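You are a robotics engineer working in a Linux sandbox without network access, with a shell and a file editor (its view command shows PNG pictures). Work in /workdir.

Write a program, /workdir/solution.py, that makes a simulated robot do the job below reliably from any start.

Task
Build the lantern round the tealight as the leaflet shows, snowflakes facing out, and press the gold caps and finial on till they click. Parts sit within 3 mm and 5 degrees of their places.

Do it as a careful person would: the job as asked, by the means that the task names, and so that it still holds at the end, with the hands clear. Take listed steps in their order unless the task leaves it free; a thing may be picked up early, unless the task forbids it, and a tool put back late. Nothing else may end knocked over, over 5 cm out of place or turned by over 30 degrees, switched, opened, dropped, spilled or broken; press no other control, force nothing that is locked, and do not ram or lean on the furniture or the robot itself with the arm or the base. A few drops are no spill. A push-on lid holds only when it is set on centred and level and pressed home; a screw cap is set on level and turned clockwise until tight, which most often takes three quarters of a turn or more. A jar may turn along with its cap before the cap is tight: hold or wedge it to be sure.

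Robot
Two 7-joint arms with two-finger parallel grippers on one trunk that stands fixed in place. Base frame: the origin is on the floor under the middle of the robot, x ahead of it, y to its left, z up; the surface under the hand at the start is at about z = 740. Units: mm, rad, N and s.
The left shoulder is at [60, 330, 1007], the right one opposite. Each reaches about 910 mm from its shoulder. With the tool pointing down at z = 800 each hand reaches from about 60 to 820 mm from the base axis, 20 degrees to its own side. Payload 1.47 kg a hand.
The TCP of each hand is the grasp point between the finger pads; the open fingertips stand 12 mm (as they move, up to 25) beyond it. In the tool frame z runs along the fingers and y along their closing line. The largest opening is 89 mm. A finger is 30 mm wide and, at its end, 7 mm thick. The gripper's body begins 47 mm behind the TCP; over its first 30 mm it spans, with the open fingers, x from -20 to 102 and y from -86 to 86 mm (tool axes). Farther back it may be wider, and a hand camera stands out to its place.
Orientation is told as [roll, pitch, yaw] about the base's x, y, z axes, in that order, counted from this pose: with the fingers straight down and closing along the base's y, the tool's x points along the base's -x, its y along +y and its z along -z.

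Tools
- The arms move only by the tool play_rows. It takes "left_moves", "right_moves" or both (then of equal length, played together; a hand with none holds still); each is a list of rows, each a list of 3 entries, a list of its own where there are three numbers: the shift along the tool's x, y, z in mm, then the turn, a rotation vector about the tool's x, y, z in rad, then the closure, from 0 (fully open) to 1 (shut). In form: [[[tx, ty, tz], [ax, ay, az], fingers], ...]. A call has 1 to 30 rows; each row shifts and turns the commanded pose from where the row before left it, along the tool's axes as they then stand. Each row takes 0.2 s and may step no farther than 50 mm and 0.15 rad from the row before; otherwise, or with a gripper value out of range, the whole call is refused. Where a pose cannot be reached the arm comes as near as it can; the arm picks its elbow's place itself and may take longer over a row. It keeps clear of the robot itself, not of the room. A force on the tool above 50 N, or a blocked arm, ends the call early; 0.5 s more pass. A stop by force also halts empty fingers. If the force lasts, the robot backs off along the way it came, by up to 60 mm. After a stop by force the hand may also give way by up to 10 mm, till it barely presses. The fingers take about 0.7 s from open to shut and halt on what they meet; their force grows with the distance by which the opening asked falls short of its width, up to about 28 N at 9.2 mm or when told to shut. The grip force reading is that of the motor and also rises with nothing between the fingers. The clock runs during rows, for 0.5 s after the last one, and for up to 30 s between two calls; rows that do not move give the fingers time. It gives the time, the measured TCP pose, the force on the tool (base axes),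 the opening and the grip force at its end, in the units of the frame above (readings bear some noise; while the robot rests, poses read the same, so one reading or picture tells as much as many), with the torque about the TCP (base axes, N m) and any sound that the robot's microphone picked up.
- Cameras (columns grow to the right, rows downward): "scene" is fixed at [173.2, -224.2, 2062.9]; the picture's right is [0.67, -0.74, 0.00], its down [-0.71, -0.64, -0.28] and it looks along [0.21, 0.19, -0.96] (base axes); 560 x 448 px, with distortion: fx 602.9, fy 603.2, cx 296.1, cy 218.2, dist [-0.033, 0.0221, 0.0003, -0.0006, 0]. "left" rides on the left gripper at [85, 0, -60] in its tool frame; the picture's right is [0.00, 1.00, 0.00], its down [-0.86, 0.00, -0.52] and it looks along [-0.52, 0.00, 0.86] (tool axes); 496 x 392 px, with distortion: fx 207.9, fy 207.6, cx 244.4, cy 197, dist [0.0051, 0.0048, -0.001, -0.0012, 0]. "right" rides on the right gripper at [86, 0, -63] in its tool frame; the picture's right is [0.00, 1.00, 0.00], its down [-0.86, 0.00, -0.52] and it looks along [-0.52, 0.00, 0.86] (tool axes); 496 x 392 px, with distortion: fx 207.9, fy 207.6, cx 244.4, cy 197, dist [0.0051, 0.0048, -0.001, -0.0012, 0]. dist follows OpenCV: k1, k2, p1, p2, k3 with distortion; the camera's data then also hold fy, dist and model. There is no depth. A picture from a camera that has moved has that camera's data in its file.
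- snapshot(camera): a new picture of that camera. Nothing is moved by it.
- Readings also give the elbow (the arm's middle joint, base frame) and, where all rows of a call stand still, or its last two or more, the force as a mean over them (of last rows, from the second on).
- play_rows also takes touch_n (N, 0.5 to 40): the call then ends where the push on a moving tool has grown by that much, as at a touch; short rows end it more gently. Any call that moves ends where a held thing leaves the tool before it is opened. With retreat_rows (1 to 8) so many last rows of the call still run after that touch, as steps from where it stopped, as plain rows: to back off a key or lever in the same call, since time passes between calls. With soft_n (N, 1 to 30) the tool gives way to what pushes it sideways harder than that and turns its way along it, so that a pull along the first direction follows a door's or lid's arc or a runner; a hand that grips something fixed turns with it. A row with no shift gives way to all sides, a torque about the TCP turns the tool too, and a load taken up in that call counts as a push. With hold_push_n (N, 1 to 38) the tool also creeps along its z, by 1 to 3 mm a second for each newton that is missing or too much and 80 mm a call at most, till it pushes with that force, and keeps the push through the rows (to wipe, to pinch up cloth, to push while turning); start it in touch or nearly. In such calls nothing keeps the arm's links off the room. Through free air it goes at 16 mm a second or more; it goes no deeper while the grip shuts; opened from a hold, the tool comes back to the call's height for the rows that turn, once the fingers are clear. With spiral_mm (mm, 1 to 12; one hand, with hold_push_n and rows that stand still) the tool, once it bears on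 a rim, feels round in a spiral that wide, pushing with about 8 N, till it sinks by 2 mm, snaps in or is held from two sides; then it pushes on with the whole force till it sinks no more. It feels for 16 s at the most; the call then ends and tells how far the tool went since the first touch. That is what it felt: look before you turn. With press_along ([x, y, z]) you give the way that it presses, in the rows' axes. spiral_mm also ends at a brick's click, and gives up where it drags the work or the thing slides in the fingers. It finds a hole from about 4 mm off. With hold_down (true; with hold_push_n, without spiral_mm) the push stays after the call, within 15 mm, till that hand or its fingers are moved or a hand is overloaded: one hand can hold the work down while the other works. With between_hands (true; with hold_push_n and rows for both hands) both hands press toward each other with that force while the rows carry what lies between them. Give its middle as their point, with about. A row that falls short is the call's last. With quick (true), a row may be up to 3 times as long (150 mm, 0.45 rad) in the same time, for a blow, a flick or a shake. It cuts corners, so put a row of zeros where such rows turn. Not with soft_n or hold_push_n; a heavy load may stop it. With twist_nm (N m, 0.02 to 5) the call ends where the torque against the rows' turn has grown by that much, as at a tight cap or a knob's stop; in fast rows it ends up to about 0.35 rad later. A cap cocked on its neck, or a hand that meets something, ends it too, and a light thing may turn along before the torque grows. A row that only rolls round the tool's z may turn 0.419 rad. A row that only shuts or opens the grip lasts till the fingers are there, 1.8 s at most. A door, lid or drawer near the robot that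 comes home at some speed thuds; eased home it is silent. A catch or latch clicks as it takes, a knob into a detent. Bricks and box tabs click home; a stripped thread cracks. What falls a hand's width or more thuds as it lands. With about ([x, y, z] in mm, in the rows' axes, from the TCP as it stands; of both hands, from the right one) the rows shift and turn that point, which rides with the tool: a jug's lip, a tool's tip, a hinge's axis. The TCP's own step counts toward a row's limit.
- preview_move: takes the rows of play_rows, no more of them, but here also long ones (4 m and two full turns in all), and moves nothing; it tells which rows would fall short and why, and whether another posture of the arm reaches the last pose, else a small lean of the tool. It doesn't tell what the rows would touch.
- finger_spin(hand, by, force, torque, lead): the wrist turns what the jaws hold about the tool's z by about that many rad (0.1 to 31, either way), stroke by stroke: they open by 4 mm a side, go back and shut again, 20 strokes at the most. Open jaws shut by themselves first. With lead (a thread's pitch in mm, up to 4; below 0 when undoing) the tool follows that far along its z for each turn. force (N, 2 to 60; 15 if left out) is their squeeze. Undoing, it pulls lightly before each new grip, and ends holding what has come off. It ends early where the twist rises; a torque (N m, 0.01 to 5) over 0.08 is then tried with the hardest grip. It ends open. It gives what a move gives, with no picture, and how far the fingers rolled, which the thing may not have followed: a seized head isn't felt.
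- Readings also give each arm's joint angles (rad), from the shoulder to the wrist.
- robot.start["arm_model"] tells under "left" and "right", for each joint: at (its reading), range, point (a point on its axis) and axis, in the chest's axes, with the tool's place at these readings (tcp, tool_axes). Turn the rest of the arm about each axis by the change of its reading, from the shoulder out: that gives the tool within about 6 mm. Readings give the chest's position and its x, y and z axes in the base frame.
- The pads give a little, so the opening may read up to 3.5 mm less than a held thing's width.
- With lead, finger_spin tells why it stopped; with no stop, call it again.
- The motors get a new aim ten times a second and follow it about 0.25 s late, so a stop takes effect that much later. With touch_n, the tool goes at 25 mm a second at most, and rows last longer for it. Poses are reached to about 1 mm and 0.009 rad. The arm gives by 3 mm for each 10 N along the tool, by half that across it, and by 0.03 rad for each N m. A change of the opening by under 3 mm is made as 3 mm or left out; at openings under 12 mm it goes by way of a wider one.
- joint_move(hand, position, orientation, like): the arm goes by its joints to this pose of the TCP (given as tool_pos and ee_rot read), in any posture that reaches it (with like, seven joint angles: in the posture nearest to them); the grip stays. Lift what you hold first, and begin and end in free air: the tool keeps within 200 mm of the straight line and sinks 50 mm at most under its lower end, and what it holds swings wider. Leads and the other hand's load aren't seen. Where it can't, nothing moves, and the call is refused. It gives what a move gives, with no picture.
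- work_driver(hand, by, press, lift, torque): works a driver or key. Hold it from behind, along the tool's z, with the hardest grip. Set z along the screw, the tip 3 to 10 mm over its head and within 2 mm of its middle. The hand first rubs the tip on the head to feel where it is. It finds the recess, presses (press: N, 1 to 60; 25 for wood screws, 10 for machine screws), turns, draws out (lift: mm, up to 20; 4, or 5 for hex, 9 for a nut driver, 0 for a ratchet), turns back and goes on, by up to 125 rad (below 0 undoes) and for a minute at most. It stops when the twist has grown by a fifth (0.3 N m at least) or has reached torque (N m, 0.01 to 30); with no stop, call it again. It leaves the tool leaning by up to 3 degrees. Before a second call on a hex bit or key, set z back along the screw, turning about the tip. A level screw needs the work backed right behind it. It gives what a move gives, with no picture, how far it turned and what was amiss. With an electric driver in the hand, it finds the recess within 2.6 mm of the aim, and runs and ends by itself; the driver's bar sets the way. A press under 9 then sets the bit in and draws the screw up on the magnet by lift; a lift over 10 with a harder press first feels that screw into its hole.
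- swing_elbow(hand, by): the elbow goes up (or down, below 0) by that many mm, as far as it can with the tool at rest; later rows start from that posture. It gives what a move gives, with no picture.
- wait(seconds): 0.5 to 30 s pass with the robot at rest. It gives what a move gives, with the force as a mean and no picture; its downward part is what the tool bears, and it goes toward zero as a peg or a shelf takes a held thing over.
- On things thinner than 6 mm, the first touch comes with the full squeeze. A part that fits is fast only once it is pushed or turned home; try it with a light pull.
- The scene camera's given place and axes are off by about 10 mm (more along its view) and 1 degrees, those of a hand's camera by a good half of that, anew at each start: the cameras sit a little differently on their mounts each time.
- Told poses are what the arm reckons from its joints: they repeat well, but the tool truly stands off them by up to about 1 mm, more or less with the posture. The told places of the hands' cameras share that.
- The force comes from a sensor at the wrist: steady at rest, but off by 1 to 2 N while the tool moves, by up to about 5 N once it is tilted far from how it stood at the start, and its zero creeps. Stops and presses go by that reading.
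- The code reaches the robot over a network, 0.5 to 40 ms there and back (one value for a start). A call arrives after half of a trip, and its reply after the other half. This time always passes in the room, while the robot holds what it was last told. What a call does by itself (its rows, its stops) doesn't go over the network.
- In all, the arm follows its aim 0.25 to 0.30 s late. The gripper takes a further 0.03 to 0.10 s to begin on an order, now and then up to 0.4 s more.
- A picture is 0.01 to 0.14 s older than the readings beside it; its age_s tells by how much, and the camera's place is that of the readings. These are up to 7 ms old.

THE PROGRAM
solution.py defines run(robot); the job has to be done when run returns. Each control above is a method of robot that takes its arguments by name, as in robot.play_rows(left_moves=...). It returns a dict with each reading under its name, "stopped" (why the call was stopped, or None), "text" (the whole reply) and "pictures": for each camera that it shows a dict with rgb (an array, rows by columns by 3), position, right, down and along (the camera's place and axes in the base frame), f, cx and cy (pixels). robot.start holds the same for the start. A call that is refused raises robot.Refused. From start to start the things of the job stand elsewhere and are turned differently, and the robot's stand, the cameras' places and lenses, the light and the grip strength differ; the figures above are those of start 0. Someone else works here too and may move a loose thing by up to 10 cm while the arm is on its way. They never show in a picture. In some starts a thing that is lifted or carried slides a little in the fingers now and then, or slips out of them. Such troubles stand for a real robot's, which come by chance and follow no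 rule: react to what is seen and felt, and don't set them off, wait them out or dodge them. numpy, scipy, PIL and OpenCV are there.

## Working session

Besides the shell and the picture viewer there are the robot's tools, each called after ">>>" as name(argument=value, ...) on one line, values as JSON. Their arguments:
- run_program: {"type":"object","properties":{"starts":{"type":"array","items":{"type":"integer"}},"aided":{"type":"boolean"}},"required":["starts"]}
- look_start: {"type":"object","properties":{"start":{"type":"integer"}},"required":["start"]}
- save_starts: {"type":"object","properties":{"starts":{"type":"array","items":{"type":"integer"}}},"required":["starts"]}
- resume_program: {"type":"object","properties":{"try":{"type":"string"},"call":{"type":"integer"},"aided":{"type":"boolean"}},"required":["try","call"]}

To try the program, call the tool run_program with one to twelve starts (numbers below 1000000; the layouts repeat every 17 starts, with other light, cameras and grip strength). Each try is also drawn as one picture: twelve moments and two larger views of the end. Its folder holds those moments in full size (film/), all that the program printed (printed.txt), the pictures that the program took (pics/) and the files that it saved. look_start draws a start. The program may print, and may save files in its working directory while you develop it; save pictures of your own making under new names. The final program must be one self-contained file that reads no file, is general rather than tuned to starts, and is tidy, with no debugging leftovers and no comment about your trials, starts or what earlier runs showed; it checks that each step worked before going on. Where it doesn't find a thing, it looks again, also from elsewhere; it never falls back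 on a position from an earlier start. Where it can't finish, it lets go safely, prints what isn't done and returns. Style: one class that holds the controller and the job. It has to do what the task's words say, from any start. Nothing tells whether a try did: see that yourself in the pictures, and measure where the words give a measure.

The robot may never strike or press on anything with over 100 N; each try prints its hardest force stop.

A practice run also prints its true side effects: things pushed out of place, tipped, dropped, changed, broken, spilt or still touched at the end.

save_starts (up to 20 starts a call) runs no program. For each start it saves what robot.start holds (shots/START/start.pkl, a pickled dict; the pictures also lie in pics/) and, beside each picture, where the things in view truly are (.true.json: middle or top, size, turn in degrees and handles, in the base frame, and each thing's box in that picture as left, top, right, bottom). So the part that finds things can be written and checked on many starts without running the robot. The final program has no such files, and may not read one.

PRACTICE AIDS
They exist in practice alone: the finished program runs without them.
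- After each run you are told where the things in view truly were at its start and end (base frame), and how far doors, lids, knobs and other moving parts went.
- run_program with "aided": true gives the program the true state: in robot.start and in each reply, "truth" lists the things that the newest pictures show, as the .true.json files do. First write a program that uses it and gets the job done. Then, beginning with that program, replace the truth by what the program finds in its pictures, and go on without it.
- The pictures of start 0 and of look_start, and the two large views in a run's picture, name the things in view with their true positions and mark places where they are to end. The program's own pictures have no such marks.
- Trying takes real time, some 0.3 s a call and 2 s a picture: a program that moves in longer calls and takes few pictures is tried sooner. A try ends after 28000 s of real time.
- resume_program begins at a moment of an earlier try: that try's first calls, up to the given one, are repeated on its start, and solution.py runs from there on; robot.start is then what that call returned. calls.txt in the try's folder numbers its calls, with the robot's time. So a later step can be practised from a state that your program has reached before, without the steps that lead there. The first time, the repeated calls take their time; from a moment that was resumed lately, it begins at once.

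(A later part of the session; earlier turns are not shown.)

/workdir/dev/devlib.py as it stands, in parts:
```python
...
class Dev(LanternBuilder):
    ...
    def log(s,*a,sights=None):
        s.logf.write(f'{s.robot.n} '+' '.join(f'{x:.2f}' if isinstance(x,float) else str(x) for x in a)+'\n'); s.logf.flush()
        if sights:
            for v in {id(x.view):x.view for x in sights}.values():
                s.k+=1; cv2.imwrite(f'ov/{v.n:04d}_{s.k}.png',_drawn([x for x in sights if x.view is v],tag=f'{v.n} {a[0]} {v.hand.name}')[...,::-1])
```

```bash
cd /workdir/runs; for s in 8 1 9 17; do echo "=== $s"; grep -E "TROUBLE|SLID|at seat|short|back off|END" 023_start$s/log.txt | cut -c1-130 | head -40; done
```

```text
=== 8
125 at seat tealight 0.91 [-0.5  0.3  0.2]
198 at seat post 0.83 [ 0.7 -0.6  1.1]
198 at seat post 0.78 [0.1 0.5 0.9]
198 at seat post 0.85 [-0.1 -0.3  1.2]
198 at seat post 0.85 [0.4 0.2 0.9]
291 at seat panel 0.80 [1.6 1.1 1.8]
291 at seat panel 0.79 [-1.8  0.1  1.5]
291 at seat panel 0.91 [ 0.8 -0.5  0.6]
291 at seat panel 0.81 [ 0.3 -0.3  1.1]
318 at seat crown frame 0.98 [-0.  -0.5  1.1]
346 TROUBLE the cap was not where it had been seen
354 at seat cap 0.21 [ 0.1 -0.1  6. ]
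354 at seat cap 0.23 [ 1.5 -0.6  2.5]
354 at seat cap 0.17 [-0.1  0.2  9.8]
386 TROUBLE the cap does not go home
388 measure 1 0.34 0.84 SLID grip [-0.3 -3.2] 10 alt [-0.3 -3.2] 10
392 measure 2 0.50 0.80 SLID grip [-2.4 -1.6] -5 alt [-2.4 -1.6] -5
448 TROUBLE the cap was not where it had been seen
457 at seat cap 0.10 [-0.8 -0.6 -5.7]
457 at seat cap 0.22 [-3.6 -1.8  3. ]
473 TROUBLE the cap was not where it had been seen
481 at seat cap 0.16 [0.5 1.3 2.9]
481 at seat cap 0.07 [-1.2 -0.1  3. ]
514 TROUBLE the cap was not where it had been seen
522 at seat cap 0.11 [-0.3  0.1  2.8]
538 TROUBLE the cap was not where it had been seen
546 at seat cap 0.11 [-1.6 -3.6 -4.1]
565 measure 1 0.47 0.64 SLID grip [-0.5 -0.4] -7 alt [-0.5 -0.4] -7
584 TROUBLE the cap does not go home
602 TROUBLE the cap does not go home
617 TROUBLE the cap does not go home
620 measure 1 0.53 0.64 SLID grip [-2.7  3.1] -28 alt [-2.7  3.1] -28
625 END t1162 real1722
=== 1
111 at seat cap 0.14 [ 0.6  4.3 -0.5]
111 at seat cap 0.14 [-0.9 -0.  11.9]
111 at seat cap 0.17 [ 3.7  0.8 -1. ]
111 at seat cap 0.16 [ 3.5  1.3 -4.7]
154 at seat tealight 0.93 [ 0.6 -0.8  0.3]
199 measure 1 0.70 0.84 SLID grip [0.9 1.7] -3 alt [0.9 1.7] -3
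232 at seat post 0.82 [ 0.  -0.1  1. ]
232 at seat post 0.81 [0.3 0.4 1.2]
232 at seat post 0.89 [0.1 0.1 0.9]
232 at seat post 0.84 [ 0.  -0.2  1.1]
289 measure 2 0.39 0.88 SLID grip [-6.3 10. ] -6 alt [-6.3 10. ] -6
298 TROUBLE the left hand missed the panel
313 TROUBLE the left hand missed the panel
349 measure 2 0.58 0.75 SLID grip [-1.1 15.7] -1 alt [-1.1 15.7] -1
387 at seat panel 0.89 [-0.5  0.4  0.5]
387 at seat panel 0.95 [-0.3 -0.2  0.2]
387 at seat panel 0.95 [0.2 0.4 0.1]
387 at seat panel 0.93 [-4.8  0.2 -0.1]
409 at seat crown frame 0.92 [0.4 0.3 1.1]
489 at seat cap 1.02 [-0.2 -0.2  1.3]
489 at seat cap 1.01 [-0.1 -0.3  1.5]
489 at seat cap 1.02 [-0.  -0.2  1.6]
489 at seat cap 0.99 [ 0.1 -0.2  1.3]
511 at seat roof 0.84 [0.2 1.2 1.5]
519 TROUBLE the finial was not where it had been seen
527 at seat finial 0.19 [-0.5 -0.4  8.7]
544 measure 1 0.46 0.81 SLID grip [ 3.7 -1.7] -260 alt [ 3.7 -1.7] -260
556 at seat finial 0.15 [ 0.1 -0.5  0.5]
574 measure 1 0.44 0.77 SLID grip [2.1 3.1] -48 alt [2.1 3.1] -48
578 measure 2 0.55 0.79 SLID grip [0.5 1.4] -58 alt [0.5 1.4] -58
599 at seat finial 0.92 [-1.6 -0.8  1.3]
600 END t1188 real1594
=== 9
99 at seat cap 0.18 [-1.1  4.2 -3. ]
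99 at seat cap 0.18 [-3.5  0.4  4.2]
99 at seat cap 0.14 [-2.1 -2.4 -0.3]
99 at seat cap 0.20 [ 0.4  4.6 -3.7]
136 at seat tealight 0.93 [ 0.9 -0.1 -0.2]
219 at seat post 0.76 [-0.1  0.1  1. ]
219 at seat post 0.82 [ 0.4 -0.1  1.3]
219 at seat post 0.83 [ 0.2 -0.3  1.2]
219 at seat post 0.87 [-0.1 -0.1  1.3]
307 measure 2 0.61 0.87 SLID grip [ 5.  -0.8] 6 alt [ 5.  -0.8] 6
311 TROUBLE the panel does not find its way in
316 measure 2 0.37 0.87 SLID grip [-4.6 -2.4] -4 alt [-4.6 -2.4] -4
399 at seat panel 0.84 [ 0.2 -0.2  1. ]
399 at seat panel 0.89 [ 0.3 -0.4 -0. ]
399 at seat panel 0.88 [ 0.  -0.5  1.1]
399 at seat panel 0.84 [ 0.7  0.3 -0.4]
424 at seat crown frame 0.88 [0.5 0.7 1.1]
433 measure 1 0.62 0.73 SLID grip [-0.4 -1.4] -64 alt [-0.4 -1.4] -64
437 TROUBLE the cap does not find its way in
452 at seat cap 0.14 [1.  0.2 6.1]
452 at seat cap 0.11 [0.3 1.9 4.4]
452 at seat cap 0.11 [-0.4 -0.4  9.3]
452 at seat cap 0.00 [0. 0. 0.]
476 at seat cap 0.19 [ 2.  -0.3 -1.5]
476 at seat cap 0.17 [-4.5 -2.6  4.2]
476 at seat cap 0.17 [-5.  -1.5 -0.3]
476 at seat cap 0.19 [-0.3 -3.1  4. ]
485 measure 1 0.72 0.86 SLID grip [ 0.3 -1. ] -54 alt [ 0.3 -1. ] -54
527 measure 1 0.70 0.82 SLID grip [-2.   0.9] -37 alt [-2.   0.9] -37
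531 measure 2 0.57 0.83 SLID grip [ 0.2 -1.6] -48 alt [ 0.2 -1.6] -48
558 at seat cap 0.17 [-5.7 -1.2 -0.4]
578 at seat cap 0.16 [ 2.  -2.3 -4.3]
578 TROUBLE no cap is to be found
598 at seat cap 0.16 [-0.1 -3.5 -3.1]
618 at seat cap 0.19 [ 0.8 -3.  -4.9]
618 TROUBLE no cap is to be found
638 at seat cap 0.16 [-5.4 -2.1  0.6]
658 at seat cap 0.18 [ 1.3 -2.9 -5. ]
658 TROUBLE no cap is to be found
659 END t1333 real1671
=== 17
115 at seat tealight 0.92 [-1.1 -0.4 -2. ]
201 at seat post 0.76 [-0.5 -0.7  1.5]
201 at seat post 0.72 [-0.1 -0.1  1.2]
201 at seat post 0.84 [ 0.  -0.2  1.2]
201 at seat post 0.86 [ 0.4 -0.2  1. ]
215 measure 2 0.61 0.89 SLID grip [ 0.1 17. ] 4 alt [ 0.1 17. ] 4
290 at seat panel 0.88 [ 0.7  0.5 -0.2]
290 at seat panel 0.88 [ 0.4 -0.4  1.4]
290 at seat panel 0.72 [-0.1 -6.2  3.6]
290 at seat panel 0.87 [0.2 0.2 0.1]
298 at seat panel 0.72 [-1.7 -0.1  1.2]
304 at seat panel 0.88 [ 0.6  0.6 -0.4]
304 at seat panel 0.87 [ 0.3 -0.5  1.3]
304 at seat panel 0.92 [ 0.1  0.3 -0.1]
304 at seat panel 0.73 [ 0.1 -5.9  2.9]
312 at seat panel 0.65 [ 0.3  0.5 -0.2]
318 at seat panel 0.89 [ 0.7  0.9 -0.3]
318 at seat panel 0.85 [ 0.5 -0.8  0.8]
318 at seat panel 0.87 [0.2 0.5 0.3]
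318 at seat panel 0.76 [-0.3 -5.6  3. ]
319 END t646 real767
```

```bash
cd /workdir/runs; cat ../dev/ov.py; sed -n '/^33[0-9] /,$p' 023_start8/log.txt | cut -c1-150 | grep -vE "at seat|^[0-9]+ identify.*:0\.[0-3][0-9]$" | head -75; grep -n "50" 023_start8/trace.txt | grep -i "force" | cut -c1-250
```

```text
import sys,glob,cv2,numpy as np
d=(glob.glob(f'/workdir/runs/{sys.argv[1]}') or sorted(glob.glob(f'/workdir/runs/{sys.argv[1]}*')))[-1]; a,b=int(sys.argv[2]),int(sys.argv[3]); cols=int(sys.argv[4]) if len(sys.argv)>4 else 4
ims=[cv2.imread(f) for f in sorted(glob.glob(d+'/ov/*.png')) if a<=int(f.split('/')[-1][:4])<=b]
cols=min(cols,len(ims))
while len(ims)%cols: ims.append(ims[0]*0)
cv2.imwrite('/workdir/pics/a.png',np.vstack([np.hstack(ims[i:i+cols]) for i in range(0,len(ims),cols)])); print(len(ims))
334 entered [-0.4  0.5 -5.8] [-0.1 -0.2 -0.1]
335 press 8 0.84 [-3.2  2.   7.9] None
336 press 15 -0.16 [-3.7  3.7 13.8] snap
337 press 1.50 -0.26 [-1.9  0.7  2.3] None
339 == CK cap t663 real856
339 choice cap right 3.65 [ 445.5 -354.5  748. ] z [-0.1  0.  -1. ] 
342 sight cap right 0.79 53 0.30 0.00
344 sight cap right 0.44 51 0.40 0.00
346 TROUBLE the cap was not where it had been seen
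360 identify [ 445.6 -354.6  756.1] cap1/24:0.79 cap180/-28:0.68 cap90/-72:0.64 cap90/0:0.62 cap90/115:0.60 cap90/-70:0.60 cap91/104:0.60 cap90/179:0.
360 choice cap right 3.78 [ 445.5 -354.6  748.1] z [-0. -0. -1.] 
363 sight cap right 0.81 54 0.48 0.00
365 sight cap right 0.66 52 0.19 0.00
366 width 15.60
370 lantern 0.79 [ 0.8 -0.6  1.1] -5
370 measure 1 0.84 0.82  grip [-0.4 -0.3] -5 alt [-1.   0.1] -29
377 entered [-0.2  0.2 -6.2] [-0.7  0.   0.4]
378 press 8 1.12 [-2.2  0.   8.7] None
379 press 15 1.03 [-4.2 -1.5 15.1] None
380 press 22 0.93 [-4.5 -1.6 21.5] None
381 press 29 -2.36 [-5.5 -2.4 27.8] None
382 press 34 -2.36 [-6.3 -3.5 34.3] None
383 press 38 -2.26 [-7.4 -4.5 38.3] None
384 press 38 -2.26 [-7.6 -4.2 38.3] None
385 press 1.50 -2.28 [0.7 1.9 1.5] None
386 TROUBLE the cap does not go home
388 lantern 0.79 [ 1.3 -0.7  0.8] -8
388 measure 1 0.34 0.84 SLID grip [-0.3 -3.2] 10 alt [-0.3 -3.2] 10
392 lantern 0.84 [0.  0.1 0.7] 0
392 measure 2 0.50 0.80 SLID grip [-2.4 -1.6] -5 alt [-2.4 -1.6] -5
399 entered [ 0.5  0.1 -2.3] [-0.7 -0.1  0.8]
402 entered [-0.3 -0.1 -2.4] [-0.6  0.1  0.6]
405 entered [-0.9  1.  -2.4] [-0.4 -0.1  0.6]
411 entered [-0.2 -2.2 -2.4] [-0.9 -0.2  0.7]
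415 entered [ 1.5  1.  -2.5] [-0.9 -0.1  0.2]
422 entered [-2.  -0.9 -2.1] [-0.9 -0.2  0.6]
425 entered [ 2.  -1.5 -2.4] [-1.1 -0.3  0.4]
428 entered [ 0.1  2.9 -6.2] [-0.1  0.6  0.1]
429 press 8 -0.37 [-1.2 -0.2  7.5] None
430 press 15 -0.46 [-4.2 -1.6 15.7] None
431 press 22 -0.56 [-4.7 -2.4 21.8] None
432 press 29 -0.65 [-5.4 -3.4 29.7] None
433 press 34 -0.64 [-6.7 -5.  34.7] None
434 press 38 -0.24 [-7.7 -5.2 38.9] None
435 press 38 -0.34 [-7.4 -5.3 38.7] None
436 press 1.50 -1.25 [1.7 0.9 1.2] snap
438 == CK cap t813 real1227
438 choice cap right 6.75 [ 751.2 -298.8  740.4] z [ 0.1 -0.1 -1. ] 
441 sight cap right 0.78 56 0.25 0.00
443 sight cap right 0.79 53 0.02 0.00
446 width 0.00
448 TROUBLE the cap was not where it had been seen
463 identify [ 757.  -298.9  748.3] cap1/-55:0.94 cap90/175:0.73 cap89/-15:0.69 cap91/75:0.67 cap90/-88:0.67 cap90/-16:0.67 cap179/-160:0.66 cap90/77:
463 choice cap right 7.11 [751.2 -87.9 740.4] z [ 0.1  0.1 -1. ] 
467 sight cap right 0.82 56 0.76 0.00
469 sight cap right 0.75 53 0.39 0.00
471 width 0.00
473 TROUBLE the cap was not where it had been seen
488 identify [757.8 -86.8 748.3] cap1/-128:0.83 cap179/177:0.64 cap89/29:0.63 cap89/62:0.60 cap91/170:0.59 cap90/-32:0.59 cap91/158:0.57 cap89/-88:0.5
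488 choice cap right 7.85 [ 756.9 -298.9  740.3] z [ 0.1 -0.1 -1. ] 
491 sight cap right 0.81 53 0.43 0.00
493 sight cap right 0.80 51 0.65 0.00
494 width 16.00
497 lantern 0.79 [ 0.4 -0.5  1.5] -3
497 measure 1 0.78 0.80  grip [0. 0.] -3 alt [-0.1  0.1] -7
500 entered [-0.5 -0.5 -6.9] [-1.7 -1.3  0.7]
501 press 8 0.31 [-4.1 -3.   8.4] None
502 press 15 0.09 [-5.4 -3.6 14.2] snap
503 press 1.50 -0.71 [-1.3 -2.   0.6] None
505 == CK cap t935 real1354
505 choice cap right 7.78 [757.9 -86.7 740.3] z [ 0.2  0.2 -1. ] 
508 sight cap right 0.78 56 0.70 0.00
510 sight cap right 0.78 54 0.13 0.00
512 width 0.00
514 TROUBLE the cap was not where it had been seen
446:446 t824.0 play_rows right 2 {} [751.5, -295.5, 781.0] F[-1.6, 0.3, 1.4] w0.0 stopped in row 1 (right hand): the force on the tool passed its limit at 50 N (the readings are from after the stop); the commanded pose is now the measured one 
```

```bash
cd /workdir/runs; sed -n '/^52[0-9] /,$p' 023_start8/log.txt | cut -c1-120 | grep -vE "at seat|^[0-9]+ identify.*:0\.[0-3][0-9]$|lantern" | head -60;  sed -n '441,448p;467,473p' 023_start8/trace.txt | cut -c1-200; python ../dev/ov.py 023_start8 341 392 5
```

```text
528 identify [758.7 -81.4 748.4] cap1/-93:0.82 cap179/25:0.70 cap88/84:0.64 cap90/-68:0.61 cap90/164:0.60 cap90/-16:0.60
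528 choice cap right 9.20 [758.7 -81.3 740.4] z [ 0.1  0.2 -1. ] 
533 sight cap right 0.89 53 0.53 0.00
535 sight cap right 0.73 51 0.17 0.00
536 width 0.00
538 TROUBLE the cap was not where it had been seen
552 identify [765.6 -79.1 748.5] cap1/146:0.81 cap179/165:0.71 cap90/-173:0.63 cap90/-173:0.63 cap90/2:0.62 cap89/-110:0
552 choice cap right 15.75 [765.7 -79.1 740.5] z [ 0.1  0.2 -1. ] detour
555 sight cap right 0.83 55 0.51 0.00
557 sight cap right 0.84 52 0.15 0.00
562 width 15.20
565 measure 1 0.47 0.64 SLID grip [-0.5 -0.4] -7 alt [-0.5 -0.4] -7
569 measure 2 0.67 0.72  grip [ 0.2 -0.1] 2 alt [-0.2 -0.4] 51
575 entered [ 1.2 -0.2 -4.6] [-0.4 -0.2  0.6]
576 press 8 0.97 [-0.7 -2.1  7.9] None
577 press 15 0.38 [-2.8 -3.1 14.3] None
578 press 22 0.38 [-6.4 -4.7 22.3] None
579 press 29 0.29 [-10.2  -5.9  28.8] None
580 press 34 0.29 [-12.6  -7.3  33.9] None
581 press 38 0.31 [-14.4  -8.   37.3] None
582 press 38 0.31 [-14.2  -8.2  37.4] None
583 press 1.50 1.14 [1.8 0.3 1.4] None
584 TROUBLE the cap does not go home
586 measure 1 0.65 0.67  grip [0.1 0. ] 2 alt [ 1.2 -1.3] 8
593 entered [ 1.6  0.2 -4.2] [ 0.6 -0.2  0.3]
594 press 8 1.19 [ 1.2 -1.3  6.7] None
595 press 15 0.19 [-2.8 -3.2 15.4] None
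596 press 22 0.21 [-6.  -4.5 21.9] None
597 press 29 0.22 [-9.8 -6.1 29. ] None
598 press 34 0.12 [-12.1  -7.3  33.8] None
599 press 38 0.12 [-12.7  -7.4  37.8] None
600 press 38 0.13 [-12.7  -7.5  37.7] None
601 press 1.50 1.37 [2.1 0.  1.1] None
602 TROUBLE the cap does not go home
604 measure 1 0.68 0.74  grip [0.1 0. ] 0 alt [ 1.3 -1.2] 11
608 entered [ 1.2 -0.2 -3.8] [ 0.  -0.6  0.7]
609 press 8 1.26 [-0.9 -2.2  7.5] None
610 press 15 0.26 [-3.4 -2.9 15.6] None
611 press 22 0.27 [-6.5 -4.2 22. ] None
612 press 29 0.28 [-9.6 -5.8 28.7] None
613 press 34 0.18 [-12.2  -6.9  33.8] None
614 press 38 0.20 [-14.8  -7.8  38.8] None
615 press 38 0.20 [-14.5  -7.8  38.7] None
616 press 1.50 1.83 [1.6 0.4 1.7] None
617 TROUBLE the cap does not go home
620 measure 1 0.53 0.64 SLID grip [-2.7  3.1] -28 alt [-2.7  3.1] -28
622 set down [440.   -9.4 748.3] [0. 0. 1.] -1.84
625 END t1162 real1722
441 snap right
442 t821.5 play_rows right 11 {'touch_n': 5} [749.3, -295.1, 776.0] F[-0.7, -0.6, 0.4] w30.4  
443 snap right
444 t822.3 play_rows right 1 {} [750.5, -296.2, 775.6] F[-1.2, -0.1, 0.0] w30.4  
445 t823.0 play_rows right 1 {} [750.3, -295.9, 776.4] F[-0.7, -0.2, -0.2] w30.4  
446 t824.0 play_rows right 2 {} [751.5, -295.5, 781.0] F[-1.6, 0.3, 1.4] w0.0 stopped in row 1 (right hand): the force on the tool passed its limit at 50 N (the readings are from after the stop); the 
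447 t825.2 play_rows right 2 {} [752.4, -295.6, 781.0] F[-1.0, 0.0, -0.3] w28.9  
448 t827.9 play_rows right 11 {'touch_n': 8} [748.7, -290.2, 833.3] F[-1.4, -0.3, -0.3] w28.9  
467 snap right
468 t871.3 play_rows right 11 {'touch_n': 5} [749.5, -90.6, 776.6] F[-0.9, -0.3, 0.1] w28.9  
469 snap right
470 t872.1 play_rows right 1 {} [748.6, -91.9, 776.1] F[-0.8, -0.3, 0.1] w28.9  
471 t873.4 play_rows right 2 {} [749.7, -91.4, 781.0] F[-1.1, 0.0, 5.2] w0.0  
472 t875.0 play_rows right 2 {} [749.6, -91.6, 781.1] F[-0.9, -0.2, 0.2] w28.9  
473 t877.8 play_rows right 11 {'touch_n': 8} [744.9, -97.7, 828.0] F[-1.0, -0.4, -0.5] w28.9  
25
```

View /workdir/pics/a.png

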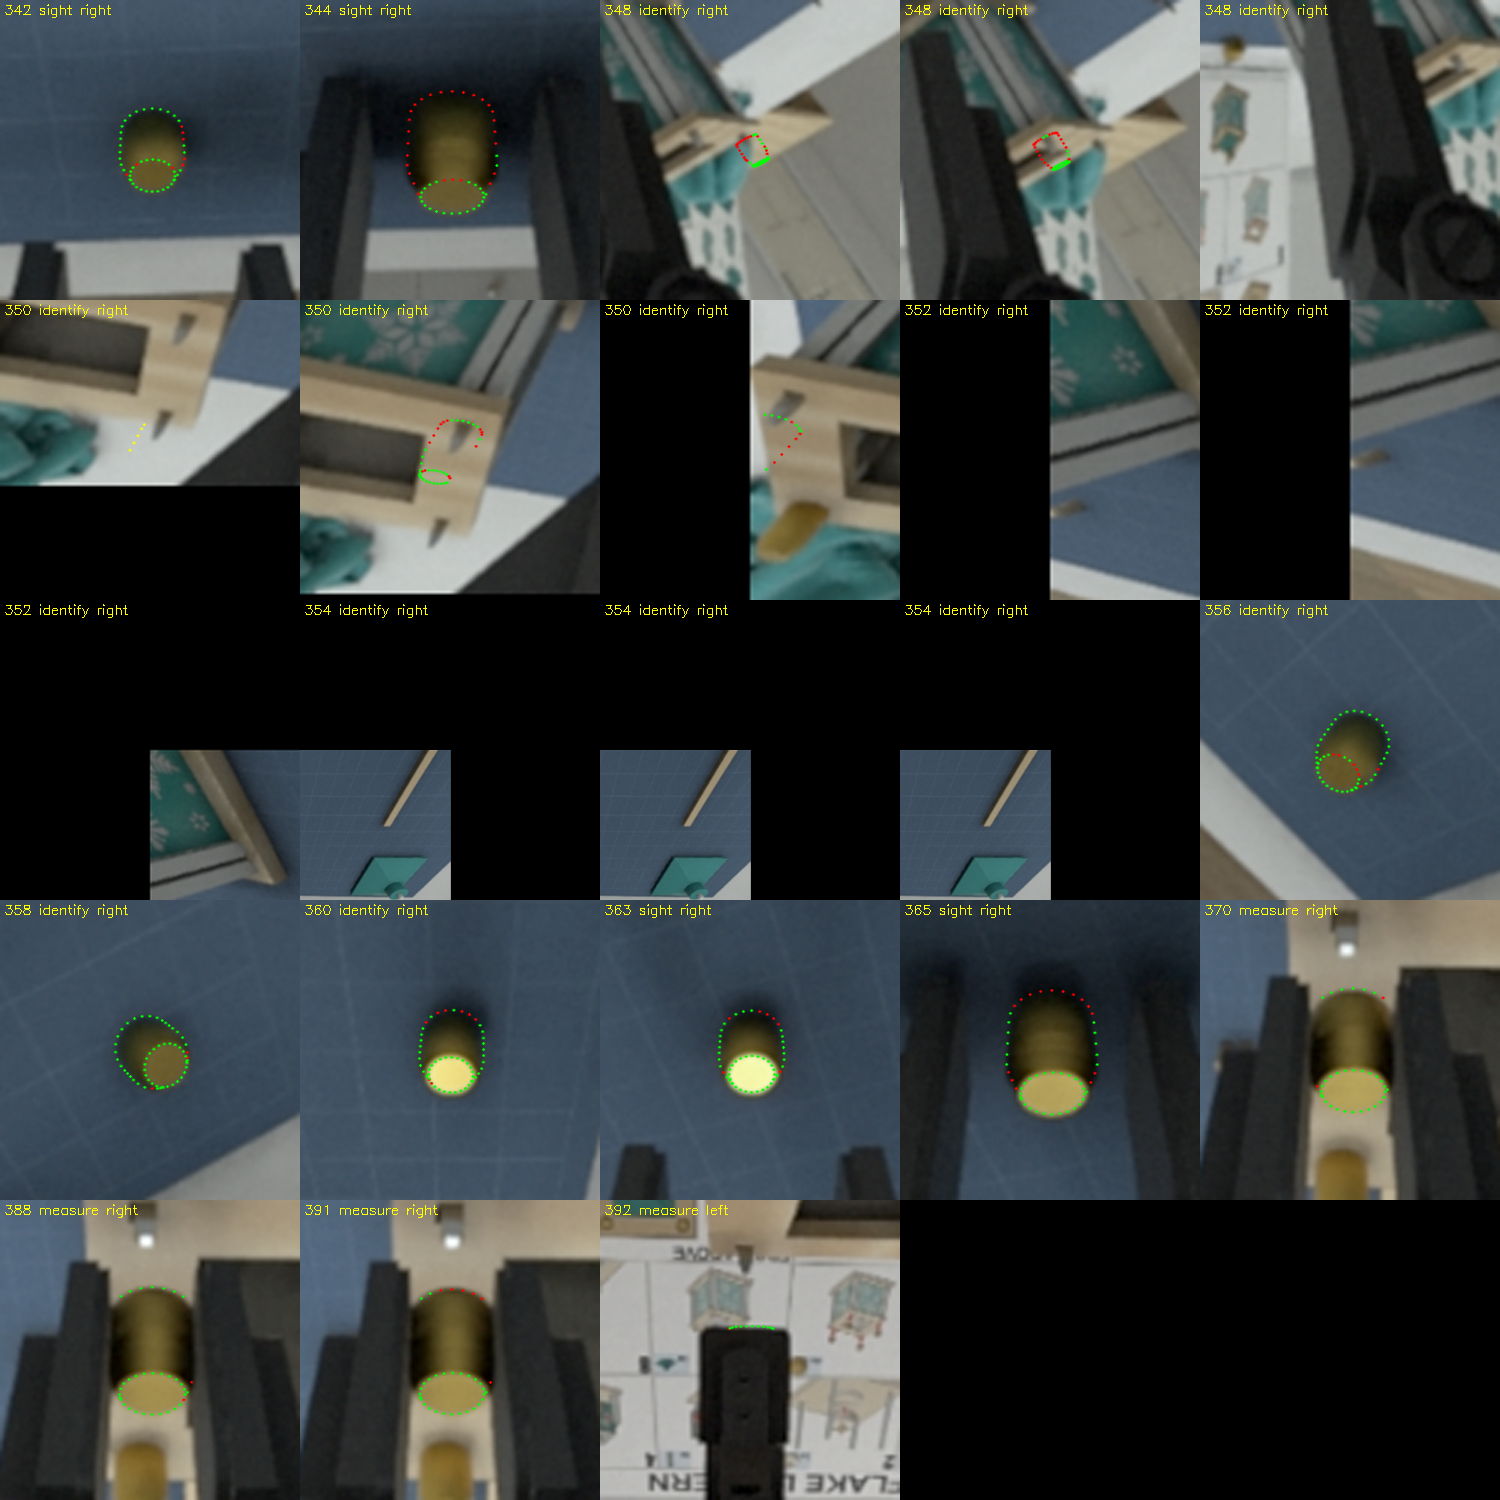

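```bash
cd /workdir/runs; python - <<'E'
import glob,re
for f in sorted(glob.glob('0*/log.txt')):
    cur=[];ent='';z=''
    for l in open(f):
        w=l.split()
        if len(w)<2: continue
        if w[1]=='choice': z=w[2]+' '+l[l.index('z ['):].strip()
        if w[1]=='entered':
            ent=l[l.index('['):l.index(']')+1]; cur=[]
        if w[1]=='press':
            cur.append(f"{w[2]}:{float(w[3]):.1f}"+('*' if 'snap' in l else ''))
            if w[2]=='1.50' or ('snap' in l and int(f[:3])<23): print(f[:11],w[0],z,ent,' '.join(cur))
E
```

```text
019_start0/ 309 cap z [ 0.  0. -1.] [-0.1 -0.1 -6.9] 15:1.5 25:-1.2 36:-3.2*
019_start0/ 328 cap z [-0.2  0.  -1. ] [-0.6  0.5 -7.1] 15:-0.2*
019_start0/ 365 finial z [-0.1 -0.1 -1. ] [-0.3  0.  -5.9] 15:1.0 25:-0.9*
021_start6/ 298 cap z [ 0. -0. -1.] [-0.4 -0.1 -6.1] 8:2.2 15:2.1 22:1.9 29:-1.9*
021_start6/ 316 cap z [-0.  0. -1.] [ 0.9  0.1 -4.8] 8:0.7 15:0.4 22:-0.6*
021_start6/ 336 cap z [-0.1  0.  -1. ] [-0.5 -0.  -5.3] 8:0.3 15:-0.7*
021_start6/ 382 cap z [-0. -0. -1.] [-0.6  0.4 -6.9] 8:1.6 15:1.5 22:1.3 29:-3.4*
023_start1/ 424 cap z [ 0.1  0.1 -1. ] [-0.4 -0.6 -4.5] 8:0.8 15:-0.4* 1.50:-0.3
023_start1/ 442 cap z [-0.  0. -1.] [-0.2 -0.1 -7. ] 8:1.8 15:1.6 22:0.3* 1.50:-0.0
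023_start1/ 461 cap z [-0. -0. -1.] [ 0.  -0.3 -4. ] 8:4.3 15:0.3 22:-1.2 29:-3.0* 1.50:-3.0
023_start1/ 481 cap z [-0. -0. -1.] [-0.5 -0.7 -5.8] 8:0.2 15:0.1 22:-1.6 29:-3.0* 1.50:-3.0
023_start1/ 589 finial z [ 0.3  0.1 -1. ] [ 0.  -0.4 -6. ] 8:0.9 15:0.9 22:0.2 29:-3.9* 1.50:-4.0
023_start8/ 337 cap z [-0. -0. -1.] [-0.4  0.5 -5.8] 8:0.8 15:-0.2* 1.50:-0.3
023_start8/ 385 cap z [-0. -0. -1.] [-0.2  0.2 -6.2] 8:1.1 15:1.0 22:0.9 29:-2.4 34:-2.4 38:-2.3 38:-2.3 1.50:-2.3
023_start8/ 436 cap z [-0. -0. -1.] [ 0.1  2.9 -6.2] 8:-0.4 15:-0.5 22:-0.6 29:-0.7 34:-0.6 38:-0.2 38:-0.3 1.50:-1.2*
023_start8/ 503 cap z [ 0.1 -0.1 -1. ] [-0.5 -0.5 -6.9] 8:0.3 15:0.1* 1.50:-0.7
023_start8/ 583 cap z [ 0.1  0.2 -1. ] detour [ 1.2 -0.2 -4.6] 8:1.0 15:0.4 22:0.4 29:0.3 34:0.3 38:0.3 38:0.3 1.50:1.1
023_start8/ 601 cap z [ 0.1  0.2 -1. ] detour [ 1.6  0.2 -4.2] 8:1.2 15:0.2 22:0.2 29:0.2 34:0.1 38:0.1 38:0.1 1.50:1.4
023_start8/ 616 cap z [ 0.1  0.2 -1. ] detour [ 1.2 -0.2 -3.8] 8:1.3 15:0.3 22:0.3 29:0.3 34:0.2 38:0.2 38:0.2 1.50:1.8
023_start9/ 495 cap z [ 0.  -0.1 -1. ] [-0.3 -0.4 -6.8] 8:2.5 15:1.6* 1.50:1.1
023_start9/ 516 cap z [-0.  0. -1.] [ 0.1  0.1 -6.4] 8:1.0 15:0.9 22:-0.2* 1.50:-0.3
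023_start9/ 538 cap z [-0.  0. -1.] [-0.1  0.2 -3.8] 8:2.0 15:1.9 22:0.5* 1.50:0.3
```

```bash
cd /workdir/runs; grep -E "identify|found|base" 023_start9/log.txt | grep -E "^([0-9]|[0-9][0-9]|1[01][0-9]) " | cut -c1-90 | grep -vE "\] cap[0-9/-]*:0\.[012]" | head -30; sed -n '/^425 /,/^495 /p' 023_start9/log.txt | cut -c1-120 | grep -vE "at seat|\] cap[0-9/-]*:0\.[012]" | head -40
```

```text
50 base [ 710.2 -118.9  747.7] 14 0.87
50 found crown frame [ 755.3 -278.6  755.8] 1.76 0.85 0.85
50 found roof [ 755.8 -410.4  747.3] 1.45 0.72 0.72
50 found tealight [648.6  34.6 746.8] 2.27 0.81 0.81
50 found post [554.7  16.  747.9] 1.47 0.84 0.84
50 found post [554.6  71.1 747.8] 1.29 0.76 0.76
50 found post [554.4 125.6 747.6] 1.15 0.65 0.65
50 found post [554.  180.5 747.5] 1.12 0.68 0.68
50 found panel [777.7 155.7 747.1] 1.55 0.75 0.75
50 found panel [779.   41.6 747. ] 1.54 0.70 0.70
50 found panel [688.  155.1 747.4] 1.53 0.71 0.71
50 found panel [688.2  40.7 747.6] 1.46 0.65 0.65
56 identify [ 644.2 -264.2  757.4] fin91/56:0.76 cap90/-129:0.69 cap90/42:0.69 cap89/-166:
62 identify [ 518.9 -300.8  755.6] cap1/-70:0.76 cap90/68:0.62 cap179/-112:0.60 cap90/-93:
68 identify [ 508.9 -401.8  755.6] cap1/-42:0.87 cap90/-125:0.73 cap90/49:0.71 cap179/-81:
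74 identify [ 544.9 -404.9  755.8] cap0/-77:0.74 cap90/-106:0.61 cap90/-109:0.61 cap89/164
80 identify [ 507.3 -401.3  753.9] fin1/8:0.50 cap90/-99:0.47 cap89/10:0.46 cap90/-70:0.46
99 identify [ 811.2 -133.6  753.8] cap0/55:0.65 cap0/-110:0.65 cap52/-173:0.57 cap52/-173:
102 sight base right 0.82 147 0.99 0.00
104 sight base right 0.79 119 0.47 0.00
```

```bash
cd /workdir; sed -n '/^def colours_of/,$p' src/50_vision.py; cat dev/ck.py
```

```text
def colours_of(view):
    """A colour class for each pixel; those behind the robot are hidden."""
    if view.colours is None:
        red, green, blue = cv2.split(cv2.GaussianBlur(view.image, (0, 0), 0.7) / view.hand.white + 0.004)
        warm, cold = np.log(red / green), np.log(blue / green)
        plain = (abs(warm) < 0.2) & (abs(cold) < 0.2)
        classes = np.select(
            [plain & (green > 0.58), plain, (warm < -0.25) & (cold > 0.28), warm < -0.35,
             (warm > 0.05) & (cold < -0.85), (warm > 0.12) & (cold < -0.25)],
            [LIGHT, GREY, BLUE, GREEN, GOLD, WOOD], OTHER).astype(np.uint8)
        rows, columns = np.mgrid[2:classes.shape[0]:4, 2:classes.shape[1]:4]
        rays = np.c_[(np.c_[columns.ravel(), rows.ravel()] - view.centre) / view.focal, np.ones(rows.size)]
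        bodies = box_planes(chained(world_chain(view)) @ view.bodies)
        hidden = blocked(400 * rays, np.zeros(3), bodies).reshape(rows.shape).astype(np.uint8)
        hidden = cv2.resize(cv2.dilate(hidden, None), classes.shape[::-1], interpolation=cv2.INTER_NEAREST)
        view.colours = np.where(hidden, HIDDEN, classes).astype(np.uint8)
    return view.colours


def silhouette(view, boxes):
    """Which pixels of a view these boxes cover."""
    mask = np.zeros(view.image.shape[:2], np.uint8)
    steps = np.array(list(product(np.linspace(-1, 1, 9), repeat=3)))
    for block in chained(world_chain(view)) @ boxes:
        points = apply(block, steps)
        points = points[points[:, 2] > 10]
        if len(points):
            pixels = (points[:, :2] / points[:, 2:] * view.focal + view.centre).round()
            cv2.fillConvexPoly(mask, cv2.convexHull(np.int32(pixels)), 1)
    return mask > 0


def votes(views, points, doubt=0.5):
    """For each colour class and each of a grid of points, the share of the views that see it there."""
    counts = np.zeros((8,) + points.shape[:2], np.float32)
    for view in views:
        seen = apply(chained(world_chain(view)), points)
        pixels = np.where(seen[..., 2:] > 20, project(view, seen), -9).astype(np.float32)
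        classes = cv2.remap(colours_of(view), pixels, None, cv2.INTER_NEAREST, borderValue=HIDDEN)
        counts += classes == np.arange(8)[:, None, None]
    return counts / (counts[1:].sum(0) + doubt)


def gold_overlap(sights):
    """How well a round part's silhouettes and the gold around them cover each other."""
    common = either = 0
    for sight in sights:
        pixels = project(sight.view, apply(chained(sight.chain), sight.shape.points))
        colours = colours_of(sight.view)
        inside = np.zeros(colours.shape, np.uint8)
        cv2.fillConvexPoly(inside, cv2.convexHull(np.int32(pixels * 16)), 1, shift=4)
        around = cv2.dilate(inside, None, iterations=6) > 0
        common += (inside & (colours == GOLD)).sum()
        either += (around & (colours != HIDDEN) & ((inside > 0) | (colours == GOLD))).sum()
    return common / (either + 1)


class ColourMaps(dict):
    """Colour votes over a level rectangle, worked out for each height that is asked for."""

    def __init__(self, views, middle, half, doubt=0.5):
        self.views, self.doubt = views, doubt
        axes = [np.arange(m - h, m + h, CELL) for m, h in zip(middle, half)]
        self.grid = np.stack(np.meshgrid(*axes, [0.0], indexing="ij"), -1)[:, :, 0]

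    def __missing__(self, height):
        self[height] = votes(self.views, self.grid + (0, 0, height), self.doubt)
        return self[height]

    def patches(self, mask):
        """Area, pose and half sizes of the rectangle round each patch of a mask."""
        found = []
        for contour in cv2.findContours(mask.astype(np.uint8), cv2.RETR_EXTERNAL, cv2.CHAIN_APPROX_NONE)[0]:
            middle, sizes, angle = cv2.minAreaRect(np.float32(self.grid[contour[:, 0, 1], contour[:, 0, 0], :2]))
            quarters = round(angle / 90)
            found.append((cv2.contourArea(contour) * CELL ** 2,
                          pose((*middle, 0)) @ yawed(np.radians(angle - 90 * quarters)),
                          np.roll(sizes, quarters) / 2))
        return sorted(found, key=lambda patch: -patch[0])

    def strays(self, kind, table, solid, count):
        """Poses, turned anyhow, in which a part agrees best with the colours outside the solid boxes."""
        chance = np.random.default_rng(0)
        volume = np.dstack([self[table + height][kind.colours].sum(0) for height in range(0, 200, 4)])
        corner, cell = self.grid[0, 0] + (0, 0, table), np.array([CELL, CELL, 4])
        places = corner + np.argwhere(volume > 0.5) * cell
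        free = ~within(places, solid)
        volume[tuple(np.argwhere(volume > 0.5)[~free].T)] = 0.3
        inside, around = (np.concatenate([apply(block, chance.uniform(-share, share, (400, 3))) for block in boxes])
                          for boxes, share in ((kind.boxes, 0.75), (grown(kind.boxes, 11), 1)))
        around = around[~within(around, grown(kind.boxes, 4))]
        points = np.concatenate([chance.choice(inside, 60), chance.choice(around, 60)]) - kind.middle

        def scores(poses):
            at = ((poses[:, :3, :3] @ points.T + poses[:, :3, 3:]).transpose(1, 0, 2) - corner[:, None, None])
            values = map_coordinates(volume, at / cell[:, None, None], order=1)
            sunk = np.maximum(0, -at[2, :, :60]).mean(1)
            return values[:, :60].mean(1) - 0.8 * values[:, 60:].mean(1) - sunk / 10

        if not free.any():
            return []
        poses = pose(chance.choice(places[free], 30000), Rotation.random(30000, random_state=0).as_rotvec())
        poses = poses[scores(poses).argsort()[-150:]]
        for spread in np.geomspace(8, 1, 14):
            steps = chance.normal(size=(2, len(poses), 20, 3)) * spread * (np.arange(20) > 0)[:, None]
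            tried = poses[:, None] @ pose(steps[0], steps[1] / 40)
            best = scores(tried.reshape(-1, 4, 4)).reshape(-1, 20)
            poses, best = tried[np.arange(len(poses)), best.argmax(1)], best.max(1)
        found = []
        while len(found) < count and best.max() > 0.15:
            near = np.flatnonzero(norm(poses[:, :3, 3] - poses[best.argmax(), :3, 3], axis=1) < 25)
            found.append((poses[near[best[near].argsort()[:-7:-1]]] @ pose(-kind.middle), best.max()))
            best[near] = 0
        return found

    def peaks(self, kind, rests, ground, count, spacing, allowed=True):
        """Where a part's probes agree best with the colours: the three best poses there, and a score."""
        scores = np.zeros((len(rests),) + self.grid.shape[:2], np.float32)
        for (score, rest), (colours, point, weight) in product(zip(scores, rests), kind.probes):
            x, y, z = apply(rest, point)
            layer = self[4 * round((ground + z) / 4)][colours].sum(0)
            score += weight * cv2.warpAffine(
                layer, np.float32([[1, 0, -y / CELL], [0, 1, -x / CELL]]), layer.shape[::-1])
        scores = gaussian_filter(scores, (0, 1, 1))
        best, found = scores.max(0) * allowed, []
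        while len(found) < count and best.max() > 0.1:
            at = np.unravel_index(best.argmax(), best.shape)
            likely = rests[scores[:, at[0], at[1]].argsort()[:-4:-1]]
            found.append((pose(self.grid[at] + (0, 0, ground)) @ likely, best[at]))
            best[norm(self.grid - self.grid[at], axis=2) < spacing] = 0
        return found

from data import *
import data
load('devlib.py','truth.py'); globals().update({k:v for k,v in G.items() if not k.startswith('__')})
class NoRobot:
    n=0
    def snapshot(s,camera): return {'pictures':{camera:s.pic}}
def _mk(d):
    b=LanternBuilder.__new__(LanternBuilder); b.__dict__.update(d); b.robot=NoRobot(); b.log=lambda *a,**k:print(*a); return b
def rundir(run): return (glob.glob(f'/workdir/runs/{run}') or sorted(glob.glob(f'/workdir/runs/{run}*')))[-1]
def ck(run,n): return _mk(G['_U'](open(f'{rundir(run)}/ck/{n}.pkl','rb')).load())
def vw(run,n,b=None):
    d=G['_U'](open(f'{rundir(run)}/vw/{n}.pkl','rb')).load()
    if b is None: b=_mk(d['b'])
    keep=b.state; b.state=d['b']['state']; b.robot.pic=d['pic']; v=b.look(b.hands[d['hand']=='right']); v.rgb=d['pic']['rgb']; v.truth=d['truth']; v.n=n; b.state=keep
    return b,v
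```

```bash
cd /workdir/runs; awk '$1>=424 && $1<=580' 023_start9/log.txt | cut -c1-110 | grep -vE "at seat|\] cap[0-9/-]*:0\.[012]|press|lantern" | head -44; python ../dev/ov.py 023_start9 76 99 6
```

```text
424 identify [ 674.9 -123.4  867.8] cro0/115:0.88 cro0/114:0.88 cro0/115:0.88
424 choice cap right 3.78 [ 518.9 -300.7  747.6] z [-0.   0.1 -1. ] 
427 sight cap right 0.79 58 0.26 0.00
429 sight cap right 0.66 54 0.53 0.00
430 width 15.50
433 measure 1 0.62 0.73 SLID grip [-0.4 -1.4] -64 alt [-0.4 -1.4] -64
437 measure 2 0.78 0.75  grip [-0.   0.2] 1 alt [-0.3  0.6] 17
437 TROUBLE the cap does not find its way in
440 measure 1 0.71 0.76  grip [ 0. -0.] 2 alt [ 0.3 -0.3] 9
442 set down [539.5 -59.4 749.5] [0.1 0.2 1. ] 0.08
458 identify [540.4 -59.  755.3] cap0/54:0.82 cap178/115:0.65 cap89/166:0.62 cap90/-23:0.62 cap90/-155:0.61 ca
476 identify [ 808.8 -133.3  752.3] cap171/-76:0.50 cap159/-121:0.50 cap171/-74:0.49 cap159/-121:0.49 cap160/-
476 choice cap right 3.53 [540.3 -59.1 747.3] z [ 0.  -0.1 -1. ] 
479 sight cap right 0.89 58 0.40 0.00
481 sight cap right 0.83 54 0.29 0.00
482 width 15.90
485 measure 1 0.72 0.86 SLID grip [ 0.3 -1. ] -54 alt [ 0.3 -1. ] -54
489 measure 2 0.84 0.80  grip [0.  0.1] 2 alt [-0.4  0.7] -9
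492 entered [-0.3 -0.4 -6.8] [0.4 0.2 0.9]
497 == CK cap t1008 real1309
497 choice cap right 2.72 [ 544.9 -404.8  747.8] z [-0.  0. -1.] 
500 sight cap right 0.80 55 0.62 0.00
502 sight cap right 0.49 53 0.40 0.00
506 width 15.90
509 measure 1 0.79 0.80  grip [-0.7 -0.4] -2 alt [-0.9 -0.4] -23
512 entered [ 0.1  0.1 -6.4] [-1.8 -0.1  0.8]
518 == CK cap t1044 real1392
518 choice cap right 3.08 [ 508.8 -401.8  747.6] z [-0.  0. -1.] 
521 sight cap right 0.83 55 0.51 0.00
523 sight cap right 0.49 53 0.19 0.00
524 width 15.90
527 measure 1 0.70 0.82 SLID grip [-2.   0.9] -37 alt [-2.   0.9] -37
531 measure 2 0.57 0.83 SLID grip [ 0.2 -1.6] -48 alt [ 0.2 -1.6] -48
534 entered [-0.1  0.2 -3.8] [-0.1 -0.2  0.8]
540 == CK cap t1080 real1469
558 identify [ 810.1 -133.5  754.1] cap0/125:0.59 cap0/-107:0.59 cap54/-164:0.53 cap168/-83:0.51 cap160/-105:0
578 identify [ 810.  -133.5  751.8] cap158/-52:0.41 cap109/-60:0.40 cap110/-61:0.40 cap159/-65:0.40 cap158/-98
578 TROUBLE no cap is to be found
42
```

```bash
cd /workdir; sed -n '1,/^def table_colour/p' src/50_vision.py
```

```text
# ---------------------------------------------------------------- fitting shapes to pictures

def link(value, shift=0.0, turn=0.0):
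    """A pose in a chain, which a fit may change by about that much along and about its axes."""
    sigma = np.r_[np.ones(3) * shift, np.ones(3) * turn]
    return Record(pose=value, prior=value, sigma=sigma, spread=sigma)


def chained(chain):
    result = EYE
    for part in chain:
        result = result @ part.pose
    return result


def project(view, points):
    """Pixels of points given in the camera's frame."""
    x, y = (points[..., i] / np.maximum(points[..., 2], 1.0) for i in (0, 1))
    k1, k2, p1, p2, k3 = view.distortion
    r2 = np.minimum(x * x + y * y, 4.0)
    gain = 1 + r2 * (k1 + r2 * (k2 + r2 * k3))
    bent = (x * gain + 2 * p1 * x * y + p2 * (r2 + 2 * x * x),
            y * gain + 2 * p2 * x * y + p1 * (r2 + 2 * y * y))
    return np.stack(bent, -1) * view.focal + view.centre


def in_picture(view, pixels, rim=4):
    return ((pixels > rim) & (pixels < np.array(view.image.shape[1::-1]) - 1 - rim)).all(-1)


def sample(image, pixels):
    """An image's values at pixels, which come as rows by columns by two."""
    return cv2.remap(image, pixels.astype(np.float32), None, cv2.INTER_CUBIC,
                     borderMode=cv2.BORDER_REPLICATE)


def outline(view, shape, placed, covers):
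    """The edge points of a shape that the view shows; covers are boxes in the camera's frame."""
    eye = inv(placed)[:3, 3]
    facing = (shape.normals * (eye - shape.points)[:, None]).sum(-1) > 0
    shown = np.flatnonzero((facing[:, 0] != facing[:, 1]) | (facing.all(1) & shape.crease))
    for planes in shape.planes:
        shown = shown[~blocked(shape.points[shown], eye, planes[None])]
    points = apply(placed, shape.points[shown])
    keep = (points[:, 2] > 20) & in_picture(view, project(view, points))
    return shown[keep & ~blocked(points, np.zeros(3), box_planes(covers))]


def nearest_edges(view, pixels, normals, reach):
    """For each pixel, the offset along its normal to a clear edge, and that edge's contrast."""
    steps = np.arange(-reach - 2, reach + 2.01, 0.5)
    line = pixels[:, None] + steps[:, None] * normals[:, None]
    tangent = (normals[:, ::-1] * (1, -1))[:, None]
    profile = sum(sample(view.image, line + k * tangent) for k in (-1, 0, 1)).clip(0) / 3
    slopes = gaussian_filter1d(profile, 1.2, axis=1, order=1, mode="nearest")
    level = gaussian_filter1d(profile, 2.5, axis=1, mode="nearest")
    slope = norm(slopes, axis=2)
    contrast = norm(slopes / (level + 0.004) ** 0.55, axis=2)[:, 1:-1]
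    peak = ((slope[:, 1:-1] >= slope[:, :-2]) & (slope[:, 1:-1] > slope[:, 2:])
            & (abs(steps[1:-1]) <= reach))
    score = peak * contrast * np.exp(-0.5 * (steps[1:-1] / (0.8 * reach)) ** 2)
    rows, best = np.arange(len(pixels)), score.argmax(1)
    a, b, c = (slope[rows, best + k] for k in (0, 1, 2))
    offset = steps[best + 1] + 0.25 * (a - c) / np.minimum(a - 2 * b + c, -1e-9)
    return offset, (peak * contrast)[rows, best]


def edge_equations(sight, free, reach):
    """Edge offsets of one sight, their weights, and their slopes against the free links."""
    view, shape, placed = sight.view, sight.shape, chained(sight.chain)
    shown = outline(view, shape, placed, sight.covers)
    slopes = np.zeros((len(shown), len(free), 6))
    if not len(shown):
        return np.zeros(0), np.zeros(0), slopes
    points = apply(placed, shape.points[shown])
    pixels = project(view, points)
    ahead = project(view, points + 0.1 * shape.along[shown] @ placed[:3, :3].T)
    normals = unit(ahead - pixels)[:, ::-1] * (1, -1)
    offset, contrast = nearest_edges(view, pixels, normals, reach)
    pull = np.stack([((project(view, points + 0.01 * axis) - pixels) * normals).sum(1) / 0.01
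                     for axis in np.eye(3)], 1)
    frame = EYE
    for part in sight.chain:
        frame = frame @ part.pose
        if id(part) in free:
            local = pull @ frame[:3, :3]
            slopes[:, list(free).index(id(part))] = (
                np.c_[local, np.cross(apply(inv(frame), points), local)] * part.sigma)
    return offset, np.clip((contrast - 0.015) / 0.04, 0, 1), slopes


def fit(sights, reaches=(6, 4, 3, 2, 2)):
    """Moves the links of the sights' chains till the shapes' edges lie on the pictures' edges.

    Each sight is told its support: for each shown edge point, whether an edge is there.
    """
    free = {id(part): part for sight in sights for part in sight.chain if part.sigma.any()}
    for reach in reaches:
        equations = [edge_equations(sight, free, reach) for sight in sights]
        offset, weight, slopes = (np.concatenate(column) for column in zip(*equations))
        slopes = slopes.reshape(len(offset), 6 * len(free))
        moved = np.array([inv(part.prior) @ part.pose for part in free.values()])
        sigma = np.array([part.sigma for part in free.values()])
        moved = (np.c_[moved[:, :3, 3], turn_of(moved)] / np.maximum(sigma, 1e-9)) * (sigma > 0)
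        step = np.zeros(slopes.shape[1])
        for scale in reach / np.array([1.5, 2.5, 4, 5, 5]):
            robust = weight / (1 + ((offset - slopes @ step) / scale) ** 2) ** 2 / 0.6 ** 2
            normal = slopes.T @ (slopes * robust[:, None]) + np.eye(len(step))
            step = np.linalg.solve(normal, slopes.T @ (robust * offset) - moved.ravel())
        for part, change in zip(free.values(), step.reshape(-1, 6) * sigma):
            part.pose = part.pose @ pose(change[:3], change[3:])
    for part, spread in zip(free.values(), np.sqrt(np.diag(inv(normal))).reshape(-1, 6) * sigma):
        part.spread = spread
    for sight, (offset, weight, slopes) in zip(sights, equations):
        miss = offset - slopes.reshape(len(offset), len(step)) @ step
        sight.support = (weight > 0) & (abs(miss) < 0.8)


def world_chain(view, play=0.5):
    """The links from a view's camera to the base frame; the told pose may be a little off."""
    return [view.hand.camera, link(EYE, play, play / 250), link(inv(view.tool))]


def support(sights):
    """The share of the shown edge points at which the pictures have an edge."""
    found = np.concatenate([sight.support for sight in sights])
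    return found.sum() / (len(found) + 4)


# ---------------------------------------------------------------- colours

def table_colour(views):
```

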